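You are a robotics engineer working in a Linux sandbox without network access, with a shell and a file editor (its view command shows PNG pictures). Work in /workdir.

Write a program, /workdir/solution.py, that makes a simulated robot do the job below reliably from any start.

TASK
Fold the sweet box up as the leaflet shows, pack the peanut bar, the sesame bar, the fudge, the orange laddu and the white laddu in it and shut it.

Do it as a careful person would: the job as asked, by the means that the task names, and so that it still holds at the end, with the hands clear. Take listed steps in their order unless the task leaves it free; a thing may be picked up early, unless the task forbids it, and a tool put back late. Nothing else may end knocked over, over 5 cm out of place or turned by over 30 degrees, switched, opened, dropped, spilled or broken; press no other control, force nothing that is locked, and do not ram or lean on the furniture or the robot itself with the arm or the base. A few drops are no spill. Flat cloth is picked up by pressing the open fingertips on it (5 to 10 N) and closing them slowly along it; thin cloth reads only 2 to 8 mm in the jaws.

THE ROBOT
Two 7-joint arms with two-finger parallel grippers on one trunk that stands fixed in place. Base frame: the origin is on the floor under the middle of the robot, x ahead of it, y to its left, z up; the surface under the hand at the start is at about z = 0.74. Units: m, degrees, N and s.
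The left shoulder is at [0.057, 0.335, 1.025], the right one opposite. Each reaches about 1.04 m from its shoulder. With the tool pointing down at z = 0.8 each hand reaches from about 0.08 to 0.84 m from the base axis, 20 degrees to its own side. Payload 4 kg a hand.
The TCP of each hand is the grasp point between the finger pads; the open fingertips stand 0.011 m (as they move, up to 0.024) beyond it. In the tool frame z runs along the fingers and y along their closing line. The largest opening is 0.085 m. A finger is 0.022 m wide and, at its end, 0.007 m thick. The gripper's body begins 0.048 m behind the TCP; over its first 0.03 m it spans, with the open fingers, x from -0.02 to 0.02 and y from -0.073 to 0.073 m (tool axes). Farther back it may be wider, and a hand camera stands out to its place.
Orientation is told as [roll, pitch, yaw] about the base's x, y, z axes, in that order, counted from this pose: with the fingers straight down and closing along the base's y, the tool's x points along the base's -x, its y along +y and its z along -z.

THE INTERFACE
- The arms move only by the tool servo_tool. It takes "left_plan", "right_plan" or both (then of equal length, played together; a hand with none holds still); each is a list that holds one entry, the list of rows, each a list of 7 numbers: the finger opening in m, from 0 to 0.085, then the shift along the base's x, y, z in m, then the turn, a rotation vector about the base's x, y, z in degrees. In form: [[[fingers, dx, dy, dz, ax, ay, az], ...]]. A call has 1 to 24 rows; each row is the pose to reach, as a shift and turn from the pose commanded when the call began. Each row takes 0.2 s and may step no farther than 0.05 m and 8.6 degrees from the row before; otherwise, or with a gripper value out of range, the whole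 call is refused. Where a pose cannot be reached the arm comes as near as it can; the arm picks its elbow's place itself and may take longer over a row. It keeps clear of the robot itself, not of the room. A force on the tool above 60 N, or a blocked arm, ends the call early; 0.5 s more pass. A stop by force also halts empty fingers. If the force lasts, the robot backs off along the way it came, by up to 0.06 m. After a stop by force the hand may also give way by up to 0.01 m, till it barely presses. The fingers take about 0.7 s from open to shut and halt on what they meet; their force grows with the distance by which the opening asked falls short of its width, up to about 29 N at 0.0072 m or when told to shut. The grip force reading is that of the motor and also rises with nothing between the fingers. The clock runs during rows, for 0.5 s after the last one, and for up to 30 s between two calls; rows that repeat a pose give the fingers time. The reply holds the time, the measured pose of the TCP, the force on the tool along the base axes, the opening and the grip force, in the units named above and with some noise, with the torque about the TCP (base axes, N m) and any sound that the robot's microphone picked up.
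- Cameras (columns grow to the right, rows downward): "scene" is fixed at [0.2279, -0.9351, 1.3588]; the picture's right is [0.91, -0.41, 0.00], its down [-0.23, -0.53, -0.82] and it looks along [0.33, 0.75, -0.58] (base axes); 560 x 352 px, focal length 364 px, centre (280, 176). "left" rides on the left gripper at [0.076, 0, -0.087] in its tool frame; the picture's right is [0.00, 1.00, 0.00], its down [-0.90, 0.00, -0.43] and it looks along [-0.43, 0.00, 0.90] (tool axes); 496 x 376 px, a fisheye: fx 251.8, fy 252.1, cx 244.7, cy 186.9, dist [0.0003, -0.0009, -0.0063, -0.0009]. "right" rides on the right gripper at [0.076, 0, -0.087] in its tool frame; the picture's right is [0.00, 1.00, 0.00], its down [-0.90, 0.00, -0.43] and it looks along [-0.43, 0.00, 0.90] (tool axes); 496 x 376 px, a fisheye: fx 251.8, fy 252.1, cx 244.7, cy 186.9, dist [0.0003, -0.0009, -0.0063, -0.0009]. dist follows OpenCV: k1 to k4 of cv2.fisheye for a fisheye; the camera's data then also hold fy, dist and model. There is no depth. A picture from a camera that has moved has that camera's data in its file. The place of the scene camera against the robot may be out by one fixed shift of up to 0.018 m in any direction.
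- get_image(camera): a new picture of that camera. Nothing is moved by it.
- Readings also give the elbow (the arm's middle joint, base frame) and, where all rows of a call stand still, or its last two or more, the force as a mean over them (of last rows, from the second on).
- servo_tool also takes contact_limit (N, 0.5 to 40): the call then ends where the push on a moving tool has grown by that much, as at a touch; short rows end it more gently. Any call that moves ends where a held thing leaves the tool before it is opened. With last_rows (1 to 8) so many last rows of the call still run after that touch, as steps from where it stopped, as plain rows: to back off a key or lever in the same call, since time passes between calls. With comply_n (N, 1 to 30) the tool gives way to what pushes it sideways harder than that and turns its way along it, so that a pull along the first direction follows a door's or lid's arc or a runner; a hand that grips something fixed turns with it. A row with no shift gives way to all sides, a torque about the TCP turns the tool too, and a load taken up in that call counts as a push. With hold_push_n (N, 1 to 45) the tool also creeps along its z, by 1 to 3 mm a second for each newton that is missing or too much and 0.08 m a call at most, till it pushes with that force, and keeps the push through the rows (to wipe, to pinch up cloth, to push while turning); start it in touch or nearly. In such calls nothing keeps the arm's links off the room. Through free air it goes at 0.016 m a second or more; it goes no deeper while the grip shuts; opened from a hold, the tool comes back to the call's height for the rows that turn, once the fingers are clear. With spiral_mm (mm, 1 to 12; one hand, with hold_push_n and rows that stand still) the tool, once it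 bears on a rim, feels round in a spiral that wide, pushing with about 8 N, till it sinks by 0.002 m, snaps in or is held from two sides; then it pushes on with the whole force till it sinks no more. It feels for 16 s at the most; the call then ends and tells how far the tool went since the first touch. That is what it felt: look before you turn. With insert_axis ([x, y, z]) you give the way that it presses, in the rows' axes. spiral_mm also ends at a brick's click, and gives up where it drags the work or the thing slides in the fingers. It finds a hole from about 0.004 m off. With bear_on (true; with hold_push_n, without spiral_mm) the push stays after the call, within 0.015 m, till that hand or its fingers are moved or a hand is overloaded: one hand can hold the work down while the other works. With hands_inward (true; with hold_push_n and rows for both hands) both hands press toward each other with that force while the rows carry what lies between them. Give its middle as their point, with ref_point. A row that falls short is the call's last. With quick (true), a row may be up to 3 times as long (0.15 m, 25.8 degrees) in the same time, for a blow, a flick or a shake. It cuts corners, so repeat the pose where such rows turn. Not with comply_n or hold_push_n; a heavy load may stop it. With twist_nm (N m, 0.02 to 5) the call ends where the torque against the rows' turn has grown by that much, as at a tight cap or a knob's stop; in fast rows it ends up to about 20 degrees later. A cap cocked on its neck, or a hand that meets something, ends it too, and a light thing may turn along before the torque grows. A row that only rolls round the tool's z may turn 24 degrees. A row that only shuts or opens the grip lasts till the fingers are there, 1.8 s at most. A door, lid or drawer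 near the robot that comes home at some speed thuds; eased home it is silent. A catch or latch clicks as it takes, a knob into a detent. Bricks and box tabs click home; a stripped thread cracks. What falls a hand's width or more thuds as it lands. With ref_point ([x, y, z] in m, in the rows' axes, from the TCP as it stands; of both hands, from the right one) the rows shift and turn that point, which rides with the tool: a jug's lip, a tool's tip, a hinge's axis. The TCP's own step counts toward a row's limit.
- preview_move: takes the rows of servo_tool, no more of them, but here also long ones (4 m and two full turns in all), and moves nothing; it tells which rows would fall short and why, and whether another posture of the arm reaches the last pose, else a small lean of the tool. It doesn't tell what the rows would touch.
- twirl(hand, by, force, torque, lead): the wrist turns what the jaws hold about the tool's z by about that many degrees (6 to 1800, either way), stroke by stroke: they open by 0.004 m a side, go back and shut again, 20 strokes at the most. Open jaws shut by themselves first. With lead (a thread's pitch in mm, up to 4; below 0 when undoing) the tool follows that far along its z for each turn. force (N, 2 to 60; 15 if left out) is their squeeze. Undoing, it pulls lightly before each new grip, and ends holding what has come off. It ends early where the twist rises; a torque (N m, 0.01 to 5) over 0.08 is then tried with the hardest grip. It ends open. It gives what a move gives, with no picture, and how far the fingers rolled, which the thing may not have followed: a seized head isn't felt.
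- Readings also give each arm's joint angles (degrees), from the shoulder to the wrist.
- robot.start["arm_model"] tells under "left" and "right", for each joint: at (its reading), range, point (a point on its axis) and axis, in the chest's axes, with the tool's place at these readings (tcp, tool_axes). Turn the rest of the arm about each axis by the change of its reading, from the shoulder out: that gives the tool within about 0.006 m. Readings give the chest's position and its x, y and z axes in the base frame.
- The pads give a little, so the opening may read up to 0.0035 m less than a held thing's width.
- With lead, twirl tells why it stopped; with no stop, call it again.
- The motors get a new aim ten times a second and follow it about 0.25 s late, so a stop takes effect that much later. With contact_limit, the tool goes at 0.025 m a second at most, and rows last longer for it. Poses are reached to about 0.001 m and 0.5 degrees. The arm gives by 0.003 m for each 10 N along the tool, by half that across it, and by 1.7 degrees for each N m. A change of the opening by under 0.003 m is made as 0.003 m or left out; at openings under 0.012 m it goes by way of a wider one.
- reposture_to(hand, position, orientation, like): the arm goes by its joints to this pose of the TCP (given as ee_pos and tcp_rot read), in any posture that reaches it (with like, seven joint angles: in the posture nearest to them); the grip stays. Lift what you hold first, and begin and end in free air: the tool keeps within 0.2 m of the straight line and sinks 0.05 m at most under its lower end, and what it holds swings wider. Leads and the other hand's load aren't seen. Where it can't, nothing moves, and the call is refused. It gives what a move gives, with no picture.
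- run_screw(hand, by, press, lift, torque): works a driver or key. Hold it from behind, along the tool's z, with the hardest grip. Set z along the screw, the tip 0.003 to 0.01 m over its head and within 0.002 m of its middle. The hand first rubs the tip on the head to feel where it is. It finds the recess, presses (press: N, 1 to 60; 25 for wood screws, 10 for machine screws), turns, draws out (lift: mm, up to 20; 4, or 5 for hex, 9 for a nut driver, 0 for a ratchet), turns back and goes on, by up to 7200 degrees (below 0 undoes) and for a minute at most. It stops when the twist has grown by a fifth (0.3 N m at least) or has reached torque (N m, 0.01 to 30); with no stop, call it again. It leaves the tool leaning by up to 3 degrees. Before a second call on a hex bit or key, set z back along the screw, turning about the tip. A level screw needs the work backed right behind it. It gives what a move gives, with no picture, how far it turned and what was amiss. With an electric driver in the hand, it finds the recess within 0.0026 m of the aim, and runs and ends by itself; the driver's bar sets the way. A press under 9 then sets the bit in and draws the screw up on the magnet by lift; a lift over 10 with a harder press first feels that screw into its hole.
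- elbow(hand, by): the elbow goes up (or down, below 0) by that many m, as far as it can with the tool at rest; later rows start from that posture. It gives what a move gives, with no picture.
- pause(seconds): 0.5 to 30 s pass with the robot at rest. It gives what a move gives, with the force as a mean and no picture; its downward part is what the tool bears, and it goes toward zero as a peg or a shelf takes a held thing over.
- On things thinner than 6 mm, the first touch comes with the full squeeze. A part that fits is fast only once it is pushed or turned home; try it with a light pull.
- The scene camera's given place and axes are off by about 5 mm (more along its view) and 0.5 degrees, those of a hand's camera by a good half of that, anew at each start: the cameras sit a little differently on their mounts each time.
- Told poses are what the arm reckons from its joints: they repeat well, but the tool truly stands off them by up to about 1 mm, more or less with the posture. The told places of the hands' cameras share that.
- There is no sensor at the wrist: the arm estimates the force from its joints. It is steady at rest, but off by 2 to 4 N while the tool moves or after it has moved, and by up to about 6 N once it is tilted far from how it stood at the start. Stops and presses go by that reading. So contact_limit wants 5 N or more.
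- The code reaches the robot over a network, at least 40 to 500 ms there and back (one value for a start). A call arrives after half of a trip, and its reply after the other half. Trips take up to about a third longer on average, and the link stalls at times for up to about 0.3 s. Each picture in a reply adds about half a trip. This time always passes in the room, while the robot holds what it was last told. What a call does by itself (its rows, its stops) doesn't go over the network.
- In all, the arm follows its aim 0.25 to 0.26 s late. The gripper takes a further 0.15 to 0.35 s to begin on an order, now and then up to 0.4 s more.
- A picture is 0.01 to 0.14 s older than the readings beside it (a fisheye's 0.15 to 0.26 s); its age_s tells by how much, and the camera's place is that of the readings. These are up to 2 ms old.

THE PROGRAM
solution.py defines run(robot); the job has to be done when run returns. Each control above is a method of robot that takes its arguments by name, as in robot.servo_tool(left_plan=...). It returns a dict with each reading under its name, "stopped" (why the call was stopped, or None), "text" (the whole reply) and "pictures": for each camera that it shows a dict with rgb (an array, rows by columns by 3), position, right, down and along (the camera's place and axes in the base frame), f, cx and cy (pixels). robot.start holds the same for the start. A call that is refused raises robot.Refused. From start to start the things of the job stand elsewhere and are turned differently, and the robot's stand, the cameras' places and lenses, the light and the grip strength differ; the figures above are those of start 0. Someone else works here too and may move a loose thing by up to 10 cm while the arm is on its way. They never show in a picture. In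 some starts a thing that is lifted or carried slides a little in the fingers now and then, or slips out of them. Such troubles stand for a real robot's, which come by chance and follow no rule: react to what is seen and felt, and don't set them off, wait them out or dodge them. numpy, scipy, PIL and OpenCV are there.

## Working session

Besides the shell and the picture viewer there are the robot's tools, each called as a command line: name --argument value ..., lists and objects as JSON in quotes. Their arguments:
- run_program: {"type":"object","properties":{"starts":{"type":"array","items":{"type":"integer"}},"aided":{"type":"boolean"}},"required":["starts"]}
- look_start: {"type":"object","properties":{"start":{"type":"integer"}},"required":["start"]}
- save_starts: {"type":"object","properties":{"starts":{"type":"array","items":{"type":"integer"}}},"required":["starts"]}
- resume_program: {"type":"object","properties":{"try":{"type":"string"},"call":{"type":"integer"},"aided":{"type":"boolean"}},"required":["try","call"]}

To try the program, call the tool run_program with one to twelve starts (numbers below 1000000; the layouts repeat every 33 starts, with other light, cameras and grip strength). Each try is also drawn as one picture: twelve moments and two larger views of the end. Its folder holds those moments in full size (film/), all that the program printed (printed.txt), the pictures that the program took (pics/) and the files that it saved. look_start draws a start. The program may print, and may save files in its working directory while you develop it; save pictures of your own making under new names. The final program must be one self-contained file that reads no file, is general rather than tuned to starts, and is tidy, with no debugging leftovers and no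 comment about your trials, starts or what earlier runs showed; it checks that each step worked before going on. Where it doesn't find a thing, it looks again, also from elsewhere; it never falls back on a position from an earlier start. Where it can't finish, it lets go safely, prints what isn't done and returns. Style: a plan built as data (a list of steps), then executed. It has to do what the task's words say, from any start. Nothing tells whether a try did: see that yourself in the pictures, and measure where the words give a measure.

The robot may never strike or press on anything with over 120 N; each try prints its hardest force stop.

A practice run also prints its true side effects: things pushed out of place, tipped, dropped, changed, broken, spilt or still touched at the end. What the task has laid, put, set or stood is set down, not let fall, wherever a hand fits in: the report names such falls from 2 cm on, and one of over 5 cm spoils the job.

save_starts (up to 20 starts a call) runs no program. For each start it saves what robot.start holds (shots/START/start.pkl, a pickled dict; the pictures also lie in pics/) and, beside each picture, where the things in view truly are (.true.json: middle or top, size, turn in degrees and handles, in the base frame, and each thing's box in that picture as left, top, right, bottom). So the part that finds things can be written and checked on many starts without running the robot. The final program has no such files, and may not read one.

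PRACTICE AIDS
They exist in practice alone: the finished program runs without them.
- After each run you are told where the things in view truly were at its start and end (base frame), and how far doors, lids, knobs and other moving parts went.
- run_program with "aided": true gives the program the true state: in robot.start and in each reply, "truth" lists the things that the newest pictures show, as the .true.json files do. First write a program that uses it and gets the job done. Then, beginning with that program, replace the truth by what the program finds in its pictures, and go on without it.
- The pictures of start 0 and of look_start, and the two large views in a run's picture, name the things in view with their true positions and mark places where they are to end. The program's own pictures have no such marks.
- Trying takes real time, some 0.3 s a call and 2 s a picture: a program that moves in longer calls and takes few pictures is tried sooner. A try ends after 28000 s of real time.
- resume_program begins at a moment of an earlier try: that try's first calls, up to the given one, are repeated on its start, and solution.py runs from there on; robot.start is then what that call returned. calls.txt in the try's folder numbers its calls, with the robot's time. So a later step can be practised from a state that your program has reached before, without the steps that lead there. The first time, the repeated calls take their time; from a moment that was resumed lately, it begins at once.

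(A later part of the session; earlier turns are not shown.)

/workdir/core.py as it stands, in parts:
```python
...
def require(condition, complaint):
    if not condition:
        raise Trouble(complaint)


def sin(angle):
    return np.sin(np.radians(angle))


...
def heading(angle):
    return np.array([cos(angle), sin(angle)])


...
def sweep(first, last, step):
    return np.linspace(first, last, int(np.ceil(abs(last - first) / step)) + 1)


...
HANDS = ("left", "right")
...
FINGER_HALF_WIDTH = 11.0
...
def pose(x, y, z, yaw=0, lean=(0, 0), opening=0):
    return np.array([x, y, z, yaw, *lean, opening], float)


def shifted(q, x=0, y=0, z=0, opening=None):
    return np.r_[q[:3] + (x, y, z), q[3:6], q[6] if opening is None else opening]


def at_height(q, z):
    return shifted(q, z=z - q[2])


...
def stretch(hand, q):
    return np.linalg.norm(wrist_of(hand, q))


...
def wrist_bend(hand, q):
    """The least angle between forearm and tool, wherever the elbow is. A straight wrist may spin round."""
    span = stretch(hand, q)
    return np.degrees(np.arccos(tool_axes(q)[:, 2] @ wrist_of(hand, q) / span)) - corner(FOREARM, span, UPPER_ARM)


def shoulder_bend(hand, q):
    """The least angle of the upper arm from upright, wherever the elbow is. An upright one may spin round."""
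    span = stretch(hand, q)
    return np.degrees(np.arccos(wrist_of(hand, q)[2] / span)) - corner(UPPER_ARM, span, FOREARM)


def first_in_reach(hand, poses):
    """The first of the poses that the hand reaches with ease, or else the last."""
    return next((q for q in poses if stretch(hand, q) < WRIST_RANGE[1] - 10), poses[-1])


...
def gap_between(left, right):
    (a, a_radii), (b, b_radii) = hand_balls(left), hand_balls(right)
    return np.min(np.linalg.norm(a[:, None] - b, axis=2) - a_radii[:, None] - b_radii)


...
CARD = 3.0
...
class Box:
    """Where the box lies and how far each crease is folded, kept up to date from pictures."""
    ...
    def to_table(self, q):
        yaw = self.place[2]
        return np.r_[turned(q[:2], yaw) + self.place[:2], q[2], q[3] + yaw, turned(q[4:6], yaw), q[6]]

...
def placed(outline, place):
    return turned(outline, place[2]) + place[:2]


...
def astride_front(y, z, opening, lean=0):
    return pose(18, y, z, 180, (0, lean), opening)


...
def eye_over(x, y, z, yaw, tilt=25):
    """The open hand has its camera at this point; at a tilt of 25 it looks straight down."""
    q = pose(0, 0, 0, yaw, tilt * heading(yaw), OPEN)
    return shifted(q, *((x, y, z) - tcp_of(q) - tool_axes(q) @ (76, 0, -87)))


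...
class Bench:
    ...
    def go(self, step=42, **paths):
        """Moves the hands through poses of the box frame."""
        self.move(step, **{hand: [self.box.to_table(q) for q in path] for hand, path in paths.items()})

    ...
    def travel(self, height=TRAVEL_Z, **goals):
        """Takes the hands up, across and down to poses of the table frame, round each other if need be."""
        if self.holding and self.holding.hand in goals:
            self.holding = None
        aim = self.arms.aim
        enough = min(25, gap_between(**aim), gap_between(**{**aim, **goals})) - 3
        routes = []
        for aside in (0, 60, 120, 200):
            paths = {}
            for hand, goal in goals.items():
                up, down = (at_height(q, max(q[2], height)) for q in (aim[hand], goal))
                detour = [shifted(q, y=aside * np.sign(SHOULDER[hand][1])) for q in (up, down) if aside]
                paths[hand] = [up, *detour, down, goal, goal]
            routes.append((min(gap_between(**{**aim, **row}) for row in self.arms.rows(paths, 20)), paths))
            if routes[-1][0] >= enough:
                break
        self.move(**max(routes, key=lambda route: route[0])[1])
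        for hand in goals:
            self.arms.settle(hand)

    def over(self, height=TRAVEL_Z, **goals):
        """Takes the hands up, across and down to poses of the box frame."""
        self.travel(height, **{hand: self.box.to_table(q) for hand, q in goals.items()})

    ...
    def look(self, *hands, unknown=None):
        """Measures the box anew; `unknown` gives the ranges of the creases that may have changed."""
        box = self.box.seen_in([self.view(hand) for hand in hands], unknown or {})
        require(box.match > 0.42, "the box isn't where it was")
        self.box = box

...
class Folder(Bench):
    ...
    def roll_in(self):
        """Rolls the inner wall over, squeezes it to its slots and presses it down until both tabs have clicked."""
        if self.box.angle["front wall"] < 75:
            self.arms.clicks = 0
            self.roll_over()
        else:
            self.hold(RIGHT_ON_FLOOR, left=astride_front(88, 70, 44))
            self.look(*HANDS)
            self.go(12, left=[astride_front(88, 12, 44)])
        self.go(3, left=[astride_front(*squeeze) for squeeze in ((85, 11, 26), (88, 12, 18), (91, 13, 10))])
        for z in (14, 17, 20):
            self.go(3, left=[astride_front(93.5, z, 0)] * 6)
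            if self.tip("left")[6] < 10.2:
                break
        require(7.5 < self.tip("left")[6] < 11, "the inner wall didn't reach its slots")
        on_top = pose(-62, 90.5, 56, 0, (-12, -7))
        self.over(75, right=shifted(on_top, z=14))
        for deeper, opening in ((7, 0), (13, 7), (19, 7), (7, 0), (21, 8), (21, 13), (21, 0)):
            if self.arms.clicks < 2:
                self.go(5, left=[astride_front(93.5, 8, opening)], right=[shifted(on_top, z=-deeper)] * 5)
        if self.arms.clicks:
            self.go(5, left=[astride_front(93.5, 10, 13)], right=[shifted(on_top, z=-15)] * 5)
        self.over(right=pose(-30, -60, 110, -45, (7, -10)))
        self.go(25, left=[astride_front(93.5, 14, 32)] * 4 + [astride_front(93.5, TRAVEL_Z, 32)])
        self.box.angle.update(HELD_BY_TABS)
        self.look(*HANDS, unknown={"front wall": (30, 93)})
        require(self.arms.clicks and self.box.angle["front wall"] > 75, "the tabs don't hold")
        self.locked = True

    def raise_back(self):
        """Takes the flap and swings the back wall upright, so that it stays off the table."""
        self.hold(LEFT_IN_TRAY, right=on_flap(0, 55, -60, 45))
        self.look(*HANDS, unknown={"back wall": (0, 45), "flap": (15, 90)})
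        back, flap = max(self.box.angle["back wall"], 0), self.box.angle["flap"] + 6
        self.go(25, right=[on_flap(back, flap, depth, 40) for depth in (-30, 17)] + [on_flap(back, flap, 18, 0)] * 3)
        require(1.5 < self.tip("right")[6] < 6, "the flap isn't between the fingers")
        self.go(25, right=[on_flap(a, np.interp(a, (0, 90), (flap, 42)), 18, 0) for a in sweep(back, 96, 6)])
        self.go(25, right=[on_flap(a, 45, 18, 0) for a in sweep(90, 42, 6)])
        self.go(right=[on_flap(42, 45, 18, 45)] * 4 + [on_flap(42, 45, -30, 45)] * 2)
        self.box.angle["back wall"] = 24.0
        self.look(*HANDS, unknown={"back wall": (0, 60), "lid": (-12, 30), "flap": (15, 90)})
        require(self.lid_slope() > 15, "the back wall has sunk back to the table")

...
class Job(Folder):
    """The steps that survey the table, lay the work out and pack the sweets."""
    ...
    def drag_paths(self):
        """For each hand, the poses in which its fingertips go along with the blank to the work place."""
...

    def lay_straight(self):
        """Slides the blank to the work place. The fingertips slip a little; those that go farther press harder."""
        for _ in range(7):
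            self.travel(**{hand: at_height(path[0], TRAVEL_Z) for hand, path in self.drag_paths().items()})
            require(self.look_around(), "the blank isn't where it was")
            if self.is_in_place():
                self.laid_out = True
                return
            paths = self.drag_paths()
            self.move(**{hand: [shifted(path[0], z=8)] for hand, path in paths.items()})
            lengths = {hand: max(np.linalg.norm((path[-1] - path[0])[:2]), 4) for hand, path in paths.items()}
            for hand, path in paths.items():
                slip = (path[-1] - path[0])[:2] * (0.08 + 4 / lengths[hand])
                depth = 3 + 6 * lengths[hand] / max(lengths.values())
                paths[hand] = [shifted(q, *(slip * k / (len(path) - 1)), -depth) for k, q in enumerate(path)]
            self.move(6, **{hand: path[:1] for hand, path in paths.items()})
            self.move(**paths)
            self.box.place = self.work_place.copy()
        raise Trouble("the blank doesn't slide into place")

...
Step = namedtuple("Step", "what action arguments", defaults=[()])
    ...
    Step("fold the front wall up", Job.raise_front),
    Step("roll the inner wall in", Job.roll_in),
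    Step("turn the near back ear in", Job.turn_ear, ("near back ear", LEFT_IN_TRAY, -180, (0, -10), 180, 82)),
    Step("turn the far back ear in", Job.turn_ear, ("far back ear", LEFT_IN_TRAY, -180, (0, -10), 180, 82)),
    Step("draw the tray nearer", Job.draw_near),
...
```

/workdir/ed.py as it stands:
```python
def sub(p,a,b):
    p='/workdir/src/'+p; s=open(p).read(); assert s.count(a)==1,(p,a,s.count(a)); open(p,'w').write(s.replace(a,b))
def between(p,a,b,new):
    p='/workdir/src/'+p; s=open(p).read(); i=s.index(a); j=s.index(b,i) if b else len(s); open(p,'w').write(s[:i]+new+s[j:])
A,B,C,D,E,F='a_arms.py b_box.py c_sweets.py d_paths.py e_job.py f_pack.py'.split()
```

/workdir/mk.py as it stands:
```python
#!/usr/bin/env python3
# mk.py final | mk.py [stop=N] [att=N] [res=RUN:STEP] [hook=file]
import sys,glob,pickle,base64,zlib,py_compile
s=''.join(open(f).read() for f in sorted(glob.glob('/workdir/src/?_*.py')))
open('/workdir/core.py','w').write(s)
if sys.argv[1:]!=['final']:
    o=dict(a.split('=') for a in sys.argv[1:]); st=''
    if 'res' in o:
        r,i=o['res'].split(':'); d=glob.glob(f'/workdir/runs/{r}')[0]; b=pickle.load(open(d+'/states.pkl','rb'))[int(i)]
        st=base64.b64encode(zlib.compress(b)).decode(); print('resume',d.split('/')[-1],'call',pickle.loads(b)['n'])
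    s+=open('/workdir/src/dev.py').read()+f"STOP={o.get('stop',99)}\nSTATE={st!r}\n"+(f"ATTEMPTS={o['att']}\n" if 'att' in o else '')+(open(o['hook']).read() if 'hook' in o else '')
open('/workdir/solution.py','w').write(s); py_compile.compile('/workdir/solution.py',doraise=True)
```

View /workdir/tmp/m.png

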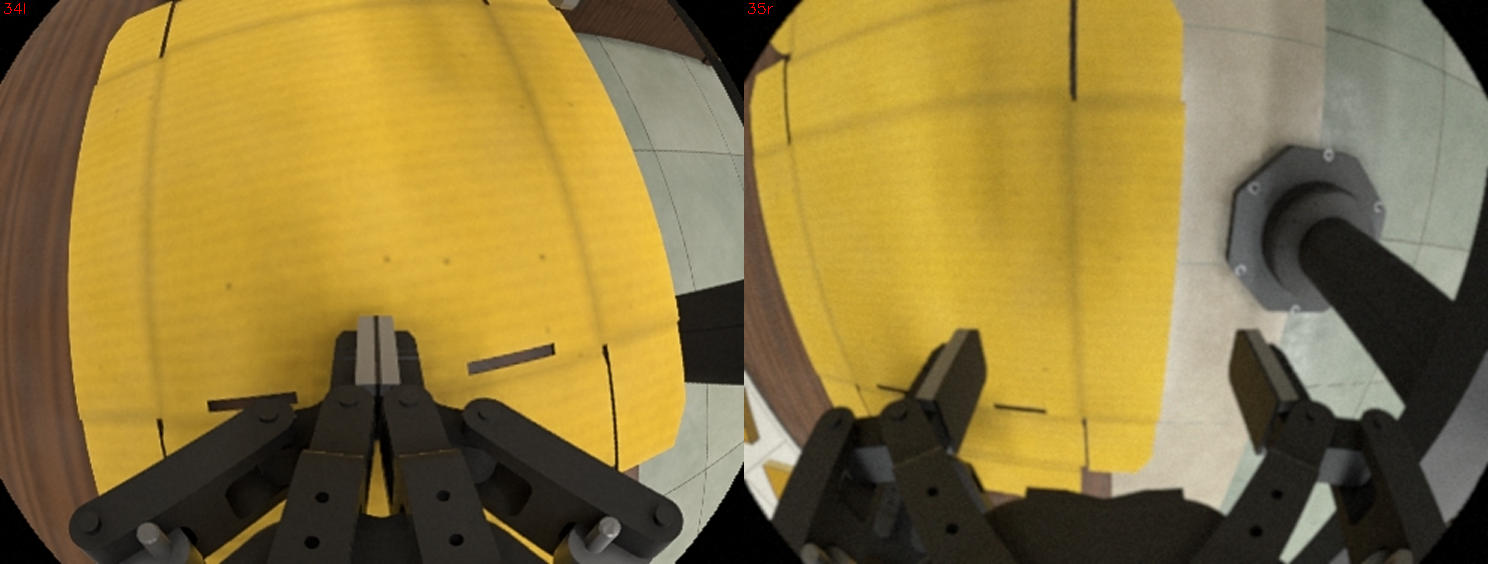

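```bash
cd /workdir && for d in runs/072_*; do grep -A2 -B1 "heard: click" $d/log.txt | grep "roll_in:\(19\|21\)" | sed 's/ t[0-9]*//' | sed "s/^/${d:14} /" | cut -c1-110; done; python3 - <<'E'
import re,glob,collections
R=collections.defaultdict(list)
for f in sorted(glob.glob('runs/06[89]*/log.txt')+glob.glob('runs/07*/log.txt')):
    st=None; last=''
    for l in open(f):
        m=re.match(r'== (\d+)',l)
        if m: st=int(m[1])
        m=re.match(r'  \d+ (\w+:\d+)',l)
        if m: last=m[1].split(':')[0]
        m=re.match(r' V\d+ ([\d.]+)',l)
        if m and last not in('find_box',): R[st,last].append(float(m[1]))
for k,v in sorted(R.items()):
    v=sorted(v)
    if v[0]<.6: print(k,len(v),v[:5],v[len(v)//2])
E
```

```text
35   136 roll_in:19 L19,93,10 w9.7 g6 fl(0 1 5) R-60,91,56 fr(-7 -4 28) *wt80 *iw100 *ns89 *fs89
35   137 roll_in:21 L18,93,9 R-60,93,56 fr(-8 -3 33) *box0,-0,-0
46   146 roll_in:19 L19,94,10 w9.7 g9 fl(1 1 4) R-60,92,56 fr(-7 -5 38)
46   147 roll_in:21 L19,94,10 R-60,93,56 fr(-6 -3 30) *wt82 *iw98
52   119 roll_in:19 L19,94,9 w9.7 g8 fl(2 4 4) R-61,92,55 fr(-6 -9 39) *wt81 *iw99
52   120 roll_in:21 L18,93,11 R-61,93,56 fr(-5 -6 31)
54   126 roll_in:19 L19,95,10 w9.5 g7 fl(3 3 4) R-61,89,53 fr(-3 -9 42) *wt91 *iw90 *ns89 *fs89
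54   127 roll_in:21 L19,96,10 w14.8 g2 R-62,87,48 fr(-0 1 3) *iw86 *box-1,3,-2
55   140 roll_in:19 L19,94,8 w9.7 g7 fl(2 2 5) R-61,91,54 fr(-3 -5 42) *wt90 *iw90
55   141 roll_in:21 L18,93,10 R-61,92,55 fr(-2 -3 33)
58   118 roll_in:19 L20,94,10 w9.6 g7 fl(1 2 5) R-60,92,56 fr(-7 -8 36) *wt81 *iw100 *ns89 *fs89 *box-0,1,-0
58   119 roll_in:21 L18,94,10 R-60,93,56 fr(-5 -5 29)
59   117 roll_in:19 L18,94,10 w9.3 g8 fl(-3 2 3) R-62,90,54 fr(-3 -5 26) *wt81 *iw99
59   118 roll_in:21 L17,94,10 R-62,91,54 fr(-3 -5 30) *iw96
62   120 roll_in:19 L19,94,10 w9.7 g12 fl(2 4 3) R-61,92,56 fr(-9 -5 37) *wt81 *iw99
62   121 roll_in:21 L18,93,11 fl(-0 3 0) R-61,92,56 fr(-7 -3 29)
64   132 roll_in:19 L17,94,7 w9.2 g24 fl(-1 3 1) R-60,92,55 fr(-6 -6 41) *wt89 *iw92 *ns89 *fs89
64   133 roll_in:21 L18,93,11 R-60,92,55 fr(-3 -3 30)
65   148 roll_in:19 L19,94,9 w9.6 g8 fl(1 3 2) R-61,92,56 fr(-6 -8 41) *wt81 *iw99
65   149 roll_in:21 L18,93,9 R-61,93,56 fr(-4 -4 34)
(3, 'lay_straight') 177 [0.09, 0.31, 0.54, 0.63, 0.63] 0.78
(4, 'fold_up') 74 [0.53, 0.53, 0.54, 0.55, 0.56] 0.69
(4, 'hold') 49 [0.38, 0.38, 0.39, 0.39, 0.41] 0.62
(5, 'fold_up') 72 [0.53, 0.53, 0.58, 0.58, 0.59] 0.7
(5, 'prise') 70 [0.53, 0.54, 0.59, 0.59, 0.61] 0.72
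(7, 'hold') 35 [0.56, 0.56, 0.59, 0.6, 0.62] 0.76
(7, 'turn_ear') 37 [0.52, 0.53, 0.55, 0.56, 0.58] 0.65
(12, 'draw_near') 68 [0.57, 0.57, 0.58, 0.58, 0.6] 0.73
(13, 'fold_up') 77 [0.46, 0.47, 0.48, 0.48, 0.5] 0.65
(15, 'fold_up') 69 [0.42, 0.42, 0.54, 0.58, 0.6] 0.72
(15, 'prise') 69 [0.54, 0.56, 0.59, 0.59, 0.61] 0.8
(16, 'fold_up') 67 [0.5, 0.52, 0.61, 0.61, 0.61] 0.69
(17, 'hold') 35 [0.59, 0.59, 0.59, 0.62, 0.65] 0.79
(17, 'raise_back') 34 [0.49, 0.56, 0.63, 0.66, 0.67] 0.76
(23, 'swing_lid') 33 [0.54, 0.55, 0.58, 0.58, 0.59] 0.78
```

```bash
cd /workdir && cat > e.py <<'E'
from ed import *
sub(E,'''        if self.arms.clicks:
            self.go(5, left=[astride_front(93.5, 10, 13)], right=[shifted(on_top, z=-15)] * 5)
''','')
sub(E,'''    def raise_back(self):''','''    def seat_tabs(self):
        """Presses the front wall's top level, which drives the tabs all the way in."""
        touch = pose(0, 90, 55, -90, (0, -14))
        self.over(left=eye_over(-40, 260, 200, 160, 15), right=shifted(touch, z=30))
        self.look(*HANDS)
        self.go(5, right=[shifted(touch, z=-20)] * 5)
        self.go(15, right=[shifted(touch, z=50)])
        self.look(*HANDS, unknown={"front wall": (30, 93)})
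        require(self.box.angle["front wall"] > 75, "the tabs don't hold")

    def raise_back(self):''')
sub(F,'''    Step("roll the inner wall in", Job.roll_in),
''','''    Step("roll the inner wall in", Job.roll_in),
    Step("seat the tabs", Job.seat_tabs),
''')
sub(E,'''        require(box.match > 0.42, "the box isn't where it was")
''','''        unmoved = np.all(np.abs(box.place - self.box.place) < (6, 6, 3))
        require(box.match > (0.28 if unmoved else 0.42), "the box isn't where it was")
''')
between(F,'        paths = {}\n        for hand, y, yaw, most_lean in','    def lay_straight','''
        def path(hand, y, yaw, most_lean):
            x = np.clip(self.table_edge + 45 - placed((0, y), self.box.place)[0], 0, 70)
            touches = [pose(x, y, CARD + FINGER_HALF_WIDTH * sin(lean), yaw, lean * heading(yaw))
                       for lean in sweep(0, most_lean, 1)]
            return [first_in_reach(hand, [Box(place).to_table(q) for q in touches]) for place in places]

        return {"left": path("left", 60, 112 - min(self.box.place[2], 0), 45), "right": path("right", -230, -225, 16)}

''')
E
python3 e.py; ./mk.py; cat > t_drag.py <<'E'
import pickle,glob,json
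from core import *
class R: start=pickle.load(open('shots/0/start.pkl','rb'))
E={}
for d in sorted(glob.glob('runs/05[89]_*')+glob.glob('runs/06*_*')+glob.glob('runs/07*_*')):
    try: st=pickle.load(open(d+'/states.pkl','rb')); S=pickle.loads(st[2]); E[int(d.split('start')[-1])%33]=S
    except Exception: pass
for n,S in sorted(E.items()):
    j=Job(R); j.box.place=S['place']; j.table_edge=S['table_edge']; j.work_place=S['work_place']; P=j.drag_paths(); o=f"{n:2d} {S['place'].round()} e{S['table_edge']:.0f}"
    for h,p in P.items():
        Q=p+[at_height(p[0],90)]
        o+=f" | {h[0]} max {max(stretch(h,q) for q in Q):.0f} lean {max(np.hypot(*q[4:6]) for q in Q):.0f} cone {min(wrist_bend(h,q) for q in Q):.0f} sh {min(shoulder_bend(h,q) for q in Q):.0f}"
    print(o,'gap',round(min(gap_between(a,b) for a,b in zip(*P.values()))))
E
python3 t_drag.py
```

```text
 0 [ 576. -260.   12.] e374 | l max 717 lean 5 cone 57 sh 58 | r max 601 lean 0 cone 30 sh 39 gap 129
 1 [ 596. -326.   -8.] e422 | l max 717 lean 19 cone 57 sh 66 | r max 569 lean 0 cone 38 sh 43 gap 130
 2 [700.  43. -34.] e423 | l max 716 lean 3 cone 62 sh 62 | r max 560 lean 0 cone 39 sh 42 gap 146
 3 [ 569. -238.   -8.] e422 | l max 718 lean 4 cone 68 sh 66 | r max 515 lean 0 cone 38 sh 37 gap 130
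 4 [666. -69. -21.] e470 | l max 715 lean 3 cone 71 sh 67 | r max 542 lean 0 cone 42 sh 40 gap 136
 5 [ 588. -304.  -10.] e422 | l max 714 lean 16 cone 59 sh 68 | r max 547 lean 0 cone 40 sh 40 gap 132
 6 [ 632. -279.  -14.] e422 | l max 717 lean 19 cone 58 sh 62 | r max 562 lean 0 cone 38 sh 42 gap 131
 7 [ 617. -251.  -10.] e422 | l max 716 lean 13 cone 63 sh 64 | r max 555 lean 0 cone 38 sh 41 gap 130
 8 [ 621. -279.   15.] e474 | l max 718 lean 12 cone 64 sh 69 | r max 660 lean 0 cone 43 sh 48 gap 133
 9 [ 543. -111.  -23.] e374 | l max 652 lean 0 cone 57 sh 54 | r max 447 lean 0 cone 26 sh 26 gap 137
10 [ 511. -290.  -12.] e374 | l max 719 lean 4 cone 59 sh 59 | r max 465 lean 0 cone 32 sh 31 gap 131
11 [ 611. -192.  -33.] e426 | l max 718 lean 9 cone 65 sh 64 | r max 506 lean 0 cone 30 sh 30 gap 145
12 [ 609. -120.   14.] e470 | l max 693 lean 0 cone 65 sh 59 | r max 622 lean 0 cone 42 sh 47 gap 129
13 [ 701. -205.  -20.] e475 | l max 714 lean 24 cone 55 sh 69 | r max 585 lean 0 cone 45 sh 45 gap 135
14 [ 554. -198.  -14.] e422 | l max 706 lean 0 cone 63 sh 62 | r max 489 lean 0 cone 33 sh 32 gap 131
15 [ 565. -124.  -13.] e422 | l max 667 lean 0 cone 63 sh 57 | r max 488 lean 0 cone 33 sh 32 gap 131
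16 [ 583. -238.   36.] e422 | l max 715 lean 2 cone 69 sh 67 | r max 678 lean 0 cone 35 sh 42 gap 129
17 [ 567. -217.   22.] e374 | l max 704 lean 0 cone 57 sh 58 | r max 616 lean 0 cone 29 sh 39 gap 129
18 [ 577. -184.  -22.] e422 | l max 717 lean 1 cone 63 sh 62 | r max 493 lean 0 cone 31 sh 31 gap 136
19 [ 613. -159.   -1.] e423 | l max 714 lean 0 cone 63 sh 63 | r max 571 lean 0 cone 37 sh 43 gap 129
20 [ 599. -271.  -11.] e374 | l max 715 lean 13 cone 57 sh 58 | r max 542 lean 0 cone 31 sh 40 gap 130
21 [ 595. -139.  -49.] e375 | l max 715 lean 4 cone 56 sh 58 | r max 463 lean 0 cone 22 sh 24 gap 163
22 [ 602. -109.   15.] e375 | l max 665 lean 0 cone 57 sh 56 | r max 618 lean 0 cone 30 sh 39 gap 129
23 [ 660. -255.  -28.] e471 | l max 714 lean 24 cone 53 sh 68 | r max 545 lean 0 cone 41 sh 38 gap 140
24 [ 647. -103.   27.] e475 | l max 699 lean 0 cone 68 sh 61 | r max 707 lean 0 cone 41 sh 47 gap 129
25 [ 650. -226.    0.] e523 | l max 717 lean 13 cone 64 sh 68 | r max 620 lean 0 cone 44 sh 48 gap 129
26 [ 583. -166.    2.] e423 | l max 693 lean 0 cone 63 sh 62 | r max 555 lean 0 cone 36 sh 41 gap 129
27 [ 573. -264.   -1.] e422 | l max 717 lean 7 cone 65 sh 64 | r max 552 lean 0 cone 37 sh 41 gap 129
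28 [579. -43.   5.] e426 | l max 660 lean 0 cone 54 sh 49 | r max 561 lean 0 cone 37 sh 42 gap 129
29 [ 639. -201.    7.] e475 | l max 716 lean 7 cone 68 sh 68 | r max 631 lean 0 cone 44 sh 48 gap 133
30 [ 605. -136.    4.] e474 | l max 695 lean 0 cone 68 sh 61 | r max 580 lean 0 cone 43 sh 44 gap 129
31 [ 657. -263.   -1.] e471 | l max 715 lean 19 cone 58 sh 69 | r max 631 lean 0 cone 43 sh 48 gap 129
32 [ 632. -218.  -35.] e423 | l max 717 lean 16 cone 61 sh 62 | r max 502 lean 0 cone 33 sh 32 gap 147
```

```bash
cd /workdir && sed -i 's/112 - min(self.box.place\[2\], 0), 45)/112 - min(self.box.place[2], 0), 40)/' src/f_pack.py && ./mk.py res=072_start58:9 stop=11
```

```text
resume 072_start58 call 102
```

resume_program --try "072_start58" --call 102 --aided true

```text
start 58: the program ran to its end; ended at 212 s after 27 calls; force stops 0; side effects: none; picture: runs/073_start58/film.png
truly, at the start (base frame, m): sweet box middle [0.649, -0.227, 0.741], turned -180.0 degrees; peanut bar middle [0.791, 0.273, 0.75], turned 2.0 degrees; sweet box inside top [0.649, -0.228, 0.743], turned -180.0 degrees; sesame bar middle [0.796, 0.085, 0.75], turned 179.0 degrees; fudge middle [0.968, 0.068, 0.751], turned -98.0 degrees; orange laddu middle [0.728, 0.105, 0.756], turned -65.0 degrees; white laddu middle [0.714, 0.24, 0.756], turned 57.0 degrees; sweet box right side middle [0.532, -0.227, 0.741], turned to 0.0 degrees (shut 90.0, open 0.0); sweet box right back ear middle [0.533, -0.349, 0.741], turned to 0.0 degrees (shut 90.0, open 0.0); sweet box right front ear middle [0.531, -0.105, 0.741], turned to -0.0 degrees (shut 90.0, open 0.0); sweet box back wall middle [0.65, -0.349, 0.741], turned to -0.0 degrees (shut 90.0, open 0.0);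 sweet box front wall middle [0.648, -0.104, 0.741], turned to -0.0 degrees (shut 90.0, open 0.0); sweet box wall top middle [0.648, -0.075, 0.741], turned to -0.0 degrees (shut 90.0, open 0.0); sweet box inner wall middle [0.648, -0.047, 0.741], turned to 0.0 degrees (shut 90.0, open 0.0); sweet box right lid wing middle [0.544, -0.47, 0.741], turned to 0.0 degrees (shut 90.0, open 0.0); sweet box left side middle [0.766, -0.226, 0.741], turned to 0.0 degrees (shut 90.0, open 0.0)
truly, at the end (base frame, m): sweet box middle [0.586, -0.186, 0.742], turned -180.0 degrees; peanut bar middle [0.791, 0.273, 0.75], turned 2.0 degrees; sweet box inside top [0.586, -0.187, 0.743], turned -180.0 degrees; sesame bar middle [0.796, 0.085, 0.75], turned 179.0 degrees; fudge middle [0.968, 0.068, 0.751], turned -98.0 degrees; orange laddu middle [0.728, 0.105, 0.756], turned -65.0 degrees; white laddu middle [0.714, 0.24, 0.756], turned 57.0 degrees; sweet box wall top middle [0.586, -0.092, 0.793], turned to 88.7 degrees (shut 90.0, open 0.0); sweet box inner wall middle [0.586, -0.096, 0.768], turned to 90.5 degrees (shut 90.0, open 0.0); sweet box front wall middle [0.586, -0.089, 0.767], turned to 89.4 degrees (shut 90.0, open 0.0); sweet box right side middle [0.494, -0.186, 0.767], turned to 89.2 degrees (shut 90.0, open 0.0); sweet box left side middle [0.678, -0.185, 0.767], turned to 89.2 degrees (shut 90.0, open 0.0); sweet box back wall middle [0.586, -0.308, 0.742], turned to -0.0 degrees (shut 90.0, open 0.0); sweet box right back ear middle [0.477, -0.301, 0.767], turned to -38.5 degrees (shut 90.0, open 0.0); sweet box left back ear middle [0.694, -0.302, 0.767], turned to -33.8 degrees (shut 90.0, open 0.0); sweet box lid middle [0.587, -0.425, 0.741], turned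 to 0.0 degrees (shut 90.0, open 0.0)
truly, parts that move: sweet box right side turns from 90 (shut) to 0 (open) degrees: 0 at the start, 0 to 161.4 on the way, 89.2 at the end; sweet box right back ear turns from 90 (shut) to 0 (open) degrees: 0 at the start, -78.9 to 0 on the way, -38.5 at the end; sweet box right front ear turns from 90 (shut) to 0 (open) degrees: -0 at the start, -78.9 to 132.5 on the way, 89.6 at the end; sweet box back wall turns from 90 (shut) to 0 (open) degrees: -0 at the start, -1.6 to 0.1 on the way, -0 at the end; sweet box front wall turns from 90 (shut) to 0 (open) degrees: -0 at the start, -0 to 92.1 on the way, 89.4 at the end; sweet box wall top turns from 90 (shut) to 0 (open) degrees: -0 at the start, -0 to 89.5 on the way, 88.7 at the end; sweet box inner wall turns from 90 (shut) to 0 (open) degrees: 0 at the start, 0 to 120.9 on the way, 90.5 at the end; sweet box right lid wing turns from 90 (shut) to 0 (open) degrees: 0 at the start, 0 to 0.1 on the way, 0.1 at the end
```

```bash
cd /workdir && ./st 073_start58 9 | tail -8;  ./st 073_start58 10
```

```text
115 roll_in:16 R-62,91,70
116 roll_in:19 L18,93,11 w9.1 g26 fl(0 0 6) R-61,91,58 fr(-2 -2 17) *wt60
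117 roll_in:19 L19,94,10 w9.1 g7 fl(1 0 4) R-60,91,56 fr(-4 -5 26) *wt70 *iw110 *fs88
118 roll_in:19 L19,94,9 w9.6 g8 fl(3 0 2) R-60,91,55 fr(-5 -7 36) *wt81 *iw100 *ns89
!! 118 heard: click, click
119 roll_in:20 fl(2 0 3) R-29,-60,109
120 roll_in:21 L18,94,89 fl(3 -1 0)
V122 0.78 at [ 584.4 -184.2 0.3] err [-1. 1.6 0.1] fw=91/90 ns=91/89 nfe=89/90 fs=89/89 ffe=89/90
== 10 seat the tabs (call 122, t 202)
123 seat_tabs:3 L-85,276,85 fl(3 -1 1) R0,90,84
V125 0.94 at [ 585.3 -187.9 0.2] err [-0.1 -2.1 0.1]
126 seat_tabs:5 R1,92,52 fr(-11 -5 31) *wt90 *iw91 *box1,2,-0
127 seat_tabs:6 R1,90,105
V129 0.94 at [ 585.8 -187.6 0.3] err [ 0. -2. 0.1]
```

```bash
cd /workdir; ./mk.py
```

```text
(no output)
```

run_program --starts '[56,57,66,67,69,70,71,72,73,74,75,76]' --aided true

```text
start 56: the program ran to its end; ended at 629 s after 393 calls; force stops 0; side effects: none; picture: runs/074_start56/film.png
truly, at the start (base frame, m): sweet box middle [0.66, -0.255, 0.741], turned 152.0 degrees; peanut bar middle [0.747, 0.037, 0.75], turned -31.0 degrees; sweet box inside top [0.659, -0.257, 0.743], turned 152.0 degrees; sesame bar middle [0.76, 0.195, 0.75], turned -120.0 degrees; fudge middle [0.532, -0.028, 0.751], turned -119.0 degrees; orange laddu middle [0.657, 0.158, 0.756], turned -72.0 degrees; white laddu middle [0.66, 0.021, 0.756], turned -109.0 degrees; sweet box back wall middle [0.603, -0.364, 0.741], turned to -0.0 degrees (shut 90.0, open 0.0); sweet box right back ear middle [0.5, -0.309, 0.741], turned to 0.0 degrees (shut 90.0, open 0.0); sweet box lid middle [0.549, -0.467, 0.741], turned to 0.0 degrees (shut 90.0, open 0.0); sweet box right lid wing middle [0.452, -0.42, 0.741], turned to 0.0 degrees (shut 90.0, open 0.0); sweet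 box left back ear middle [0.707, -0.418, 0.741], turned to 0.0 degrees (shut 90.0, open 0.0); sweet box right side middle [0.556, -0.201, 0.741], turned to 0.0 degrees (shut 90.0, open 0.0); sweet box left lid wing middle [0.642, -0.52, 0.741], turned to 0.0 degrees (shut 90.0, open 0.0); sweet box left side middle [0.764, -0.31, 0.741], turned to 0.0 degrees (shut 90.0, open 0.0); sweet box lid flap middle [0.496, -0.567, 0.741], turned to 0.0 degrees (shut 90.0, open 0.0)
truly, at the end (base frame, m): sweet box inside top [0.566, -0.111, 0.743], turned -180.0 degrees; sweet box wall top middle [0.566, -0.016, 0.793], turned to 87.7 degrees (shut 90.0, open 0.0); sweet box front wall middle [0.566, -0.013, 0.767], turned to 89.4 degrees (shut 90.0, open 0.0); sweet box inner wall middle [0.566, -0.02, 0.768], turned to 91.5 degrees (shut 90.0, open 0.0); sweet box lid flap middle [0.566, -0.025, 0.769], turned to 86.5 degrees (shut 90.0, open 0.0); sweet box back wall middle [0.566, -0.207, 0.767], turned to 87.6 degrees (shut 90.0, open 0.0); sweet box lid middle [0.566, -0.117, 0.791], turned to 93.3 degrees (shut 90.0, open 0.0); sweet box right lid wing middle [0.48, -0.114, 0.771], turned to 93.9 degrees (shut 90.0, open 0.0); sweet box right side middle [0.474, -0.11, 0.767], turned to 89.4 degrees (shut 90.0, open 0.0); sweet box left lid wing middle [0.653, -0.113, 0.771], turned to 89.1 degrees (shut 90.0, open 0.0); sweet box left side middle [0.658, -0.11, 0.767], turned to 89.4 degrees (shut 90.0, open 0.0)
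truly, parts that move: sweet box back wall turns from 90 (shut) to 0 (open) degrees: -0 at the start, -0.9 to 90.5 on the way, 87.6 at the end; sweet box right back ear turns from 90 (shut) to 0 (open) degrees: 0 at the start, -68.8 to 172 on the way, 89.6 at the end; sweet box lid turns from 90 (shut) to 0 (open) degrees: 0 at the start, -1.1 to 93.3 on the way, 93.3 at the end; sweet box right lid wing turns from 90 (shut) to 0 (open) degrees: 0 at the start, 0 to 172 on the way, 93.9 at the end; sweet box left back ear turns from 90 (shut) to 0 (open) degrees: 0 at the start, -75.3 to 172 on the way, 89.6 at the end; sweet box right side turns from 90 (shut) to 0 (open) degrees: 0 at the start, 0 to 159.2 on the way, 89.4 at the end; sweet box left lid wing turns from 90 (shut) to 0 (open) degrees: 0 at the start, 0 to 172 on the way, 89.1 at the end; sweet box left side turns from 90 (shut) to 0 (open) degrees: 0 at the start, 0 to 160.6 on the way, 89.4 at the end

start 57: the program ran to its end; ended at 574 s after 351 calls; force stops 0; side effects: none; picture: runs/074_start57/film.png
truly, at the start (base frame, m): sweet box middle [0.647, -0.104, 0.741], turned -153.0 degrees; peanut bar middle [0.57, 0.208, 0.75], turned 105.0 degrees; sweet box inside top [0.648, -0.105, 0.743], turned -153.0 degrees; sesame bar middle [0.524, 0.118, 0.75], turned -106.0 degrees; fudge middle [0.552, 0.305, 0.751], turned 145.0 degrees; orange laddu middle [0.721, 0.168, 0.756], turned -2.0 degrees; white laddu middle [0.681, 0.273, 0.756], turned 124.0 degrees; sweet box right front ear middle [0.487, -0.048, 0.741], turned to -0.0 degrees (shut 90.0, open 0.0); sweet box right side middle [0.543, -0.157, 0.741], turned to 0.0 degrees (shut 90.0, open 0.0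); sweet box front wall middle [0.592, 0.005, 0.741], turned to -0.0 degrees (shut 90.0, open 0.0); sweet box wall top middle [0.579, 0.031, 0.741], turned to -0.0 degrees (shut 90.0, open 0.0); sweet box inner wall middle [0.566, 0.056, 0.741], turned to 0.0 degrees (shut 90.0, open 0.0); sweet box right back ear middle [0.598, -0.265, 0.741], turned to 0.0 degrees (shut 90.0, open 0.0); sweet box left front ear middle [0.696, 0.059, 0.741], turned to -0.0 degrees (shut 90.0, open 0.0); sweet box back wall middle [0.703, -0.212, 0.741], turned to -0.0 degrees (shut 90.0, open 0.0)
truly, at the end (base frame, m): sweet box inside top [0.569, -0.109, 0.743], turned 179.0 degrees; sweet box wall top middle [0.57, -0.013, 0.793], turned to 87.9 degrees (shut 90.0, open 0.0); sweet box front wall middle [0.57, -0.01, 0.767], turned to 89.4 degrees (shut 90.0, open 0.0); sweet box lid flap middle [0.57, -0.022, 0.77], turned to 87.3 degrees (shut 90.0, open 0.0); sweet box inner wall middle [0.57, -0.017, 0.768], turned to 91.3 degrees (shut 90.0, open 0.0); sweet box back wall middle [0.568, -0.204, 0.767], turned to 88.0 degrees (shut 90.0, open 0.0); sweet box lid middle [0.569, -0.114, 0.792], turned to 92.5 degrees (shut 90.0, open 0.0); sweet box right lid wing middle [0.483, -0.109, 0.772], turned to 92.9 degrees (shut 90.0, open 0.0); sweet box right side middle [0.477, -0.106, 0.767], turned to 89.3 degrees (shut 90.0, open 0.0); sweet box left lid wing middle [0.656, -0.112, 0.772], turned to 89.3 degrees (shut 90.0, open 0.0); sweet box left side middle [0.661, -0.108, 0.767], turned to 89.3 degrees (shut 90.0, open 0.0); leaflet middle [0.983, -0.04, 0.873], turned -77.0 degrees
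truly, parts that move: sweet box right front ear turns from 90 (shut) to 0 (open) degrees: -0 at the start, -76.8 to 131.4 on the way, 89.6 at the end; sweet box right side turns from 90 (shut) to 0 (open) degrees: 0 at the start, 0 to 161.2 on the way, 89.3 at the end; sweet box front wall turns from 90 (shut) to 0 (open) degrees: -0 at the start, -0 to 91.8 on the way, 89.4 at the end; sweet box wall top turns from 90 (shut) to 0 (open) degrees: -0 at the start, -0 to 90.8 on the way, 87.9 at the end; sweet box inner wall turns from 90 (shut) to 0 (open) degrees: 0 at the start, 0 to 121.9 on the way, 91.3 at the end; sweet box right back ear turns from 90 (shut) to 0 (open) degrees: 0 at the start, -76.8 to 172 on the way, 89.5 at the end; sweet box left front ear turns from 90 (shut) to 0 (open) degrees: -0 at the start, -76.7 to 134.3 on the way, 89.6 at the end; sweet box back wall turns from 90 (shut) to 0 (open) degrees: -0 at the start, -2.1 to 90.5 on the way, 88 at the end

start 66: the program ran to its end; ended at 589 s after 347 calls; force stops 0; side effects: none; picture: runs/074_start66/film.png
truly, at the start (base frame, m): sweet box middle [0.576, -0.261, 0.741], turned -168.0 degrees; peanut bar middle [0.748, 0.195, 0.75], turned -121.0 degrees; sweet box inside top [0.576, -0.262, 0.743], turned -168.0 degrees; sesame bar middle [0.549, 0.277, 0.75], turned 161.0 degrees; fudge middle [0.521, 0.137, 0.751], turned 123.0 degrees; orange laddu middle [0.523, 0.026, 0.756], turned -5.0 degrees; white laddu middle [0.687, 0.113, 0.756], turned 163.0 degrees; sweet box right front ear middle [0.437, -0.165, 0.741], turned to -0.0 degrees (shut 90.0, open 0.0); sweet box front wall middle [0.551, -0.141, 0.741], turned to -0.0 degrees (shut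 90.0, open 0.0); sweet box right side middle [0.461, -0.285, 0.741], turned to 0.0 degrees (shut 90.0, open 0.0); sweet box wall top middle [0.545, -0.113, 0.741], turned to -0.0 degrees (shut 90.0, open 0.0); sweet box inner wall middle [0.539, -0.085, 0.741], turned to 0.0 degrees (shut 90.0, open 0.0); sweet box left front ear middle [0.666, -0.117, 0.741], turned to -0.0 degrees (shut 90.0, open 0.0); sweet box left side middle [0.691, -0.237, 0.741], turned to 0.0 degrees (shut 90.0, open 0.0); sweet box right back ear middle [0.486, -0.404, 0.741], turned to 0.0 degrees (shut 90.0, open 0.0); sweet box back wall middle [0.601, -0.38, 0.741], turned to -0.0 degrees (shut 90.0, open 0.0)
truly, at the end (base frame, m): sweet box inside top [0.471, -0.208, 0.743], turned 179.0 degrees; sweet box wall top middle [0.472, -0.112, 0.793], turned to 90.5 degrees (shut 90.0, open 0.0); sweet box front wall middle [0.472, -0.109, 0.767], turned to 89.4 degrees (shut 90.0, open 0.0); sweet box inner wall middle [0.472, -0.116, 0.767], turned to 88.7 degrees (shut 90.0, open 0.0); sweet box lid flap middle [0.472, -0.121, 0.768], turned to 86.2 degrees (shut 90.0, open 0.0); sweet box back wall middle [0.47, -0.304, 0.767], turned to 87.6 degrees (shut 90.0, open 0.0); sweet box lid middle [0.471, -0.213, 0.791], turned to 93.6 degrees (shut 90.0, open 0.0); sweet box right lid wing middle [0.384, -0.209, 0.77], turned to 89.2 degrees (shut 90.0, open 0.0); sweet box right side middle [0.38, -0.205, 0.767], turned to 89.4 degrees (shut 90.0, open 0.0); sweet box left lid wing middle [0.559, -0.211, 0.77], turned to 89.1 degrees (shut 90.0, open 0.0); sweet box left side middle [0.563, -0.207, 0.767], turned to 89.4 degrees (shut 90.0, open 0.0); leaflet middle [0.891, -0.12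, 0.873], turned -92.0 degrees
truly, parts that move: sweet box right front ear turns from 90 (shut) to 0 (open) degrees: -0 at the start, -75 to 132.5 on the way, 89.6 at the end; sweet box front wall turns from 90 (shut) to 0 (open) degrees: -0 at the start, -0 to 91.6 on the way, 89.4 at the end; sweet box right side turns from 90 (shut) to 0 (open) degrees: 0 at the start, 0 to 160.9 on the way, 89.4 at the end; sweet box wall top turns from 90 (shut) to 0 (open) degrees: -0 at the start, -0 to 93.1 on the way, 90.5 at the end; sweet box inner wall turns from 90 (shut) to 0 (open) degrees: 0 at the start, 0 to 121.7 on the way, 88.7 at the end; sweet box left front ear turns from 90 (shut) to 0 (open) degrees: -0 at the start, -76.7 to 133.7 on the way, 89.6 at the end; sweet box left side turns from 90 (shut) to 0 (open) degrees: 0 at the start, 0 to 160.8 on the way, 89.4 at the end; sweet box right back ear turns from 90 (shut) to 0 (open) degrees: 0 at the start, -75 to 172 on the way, 89.5 at the end

start 67: the program ran to its end; ended at 616 s after 375 calls; force stops 0; side effects: none; picture: runs/074_start67/film.png
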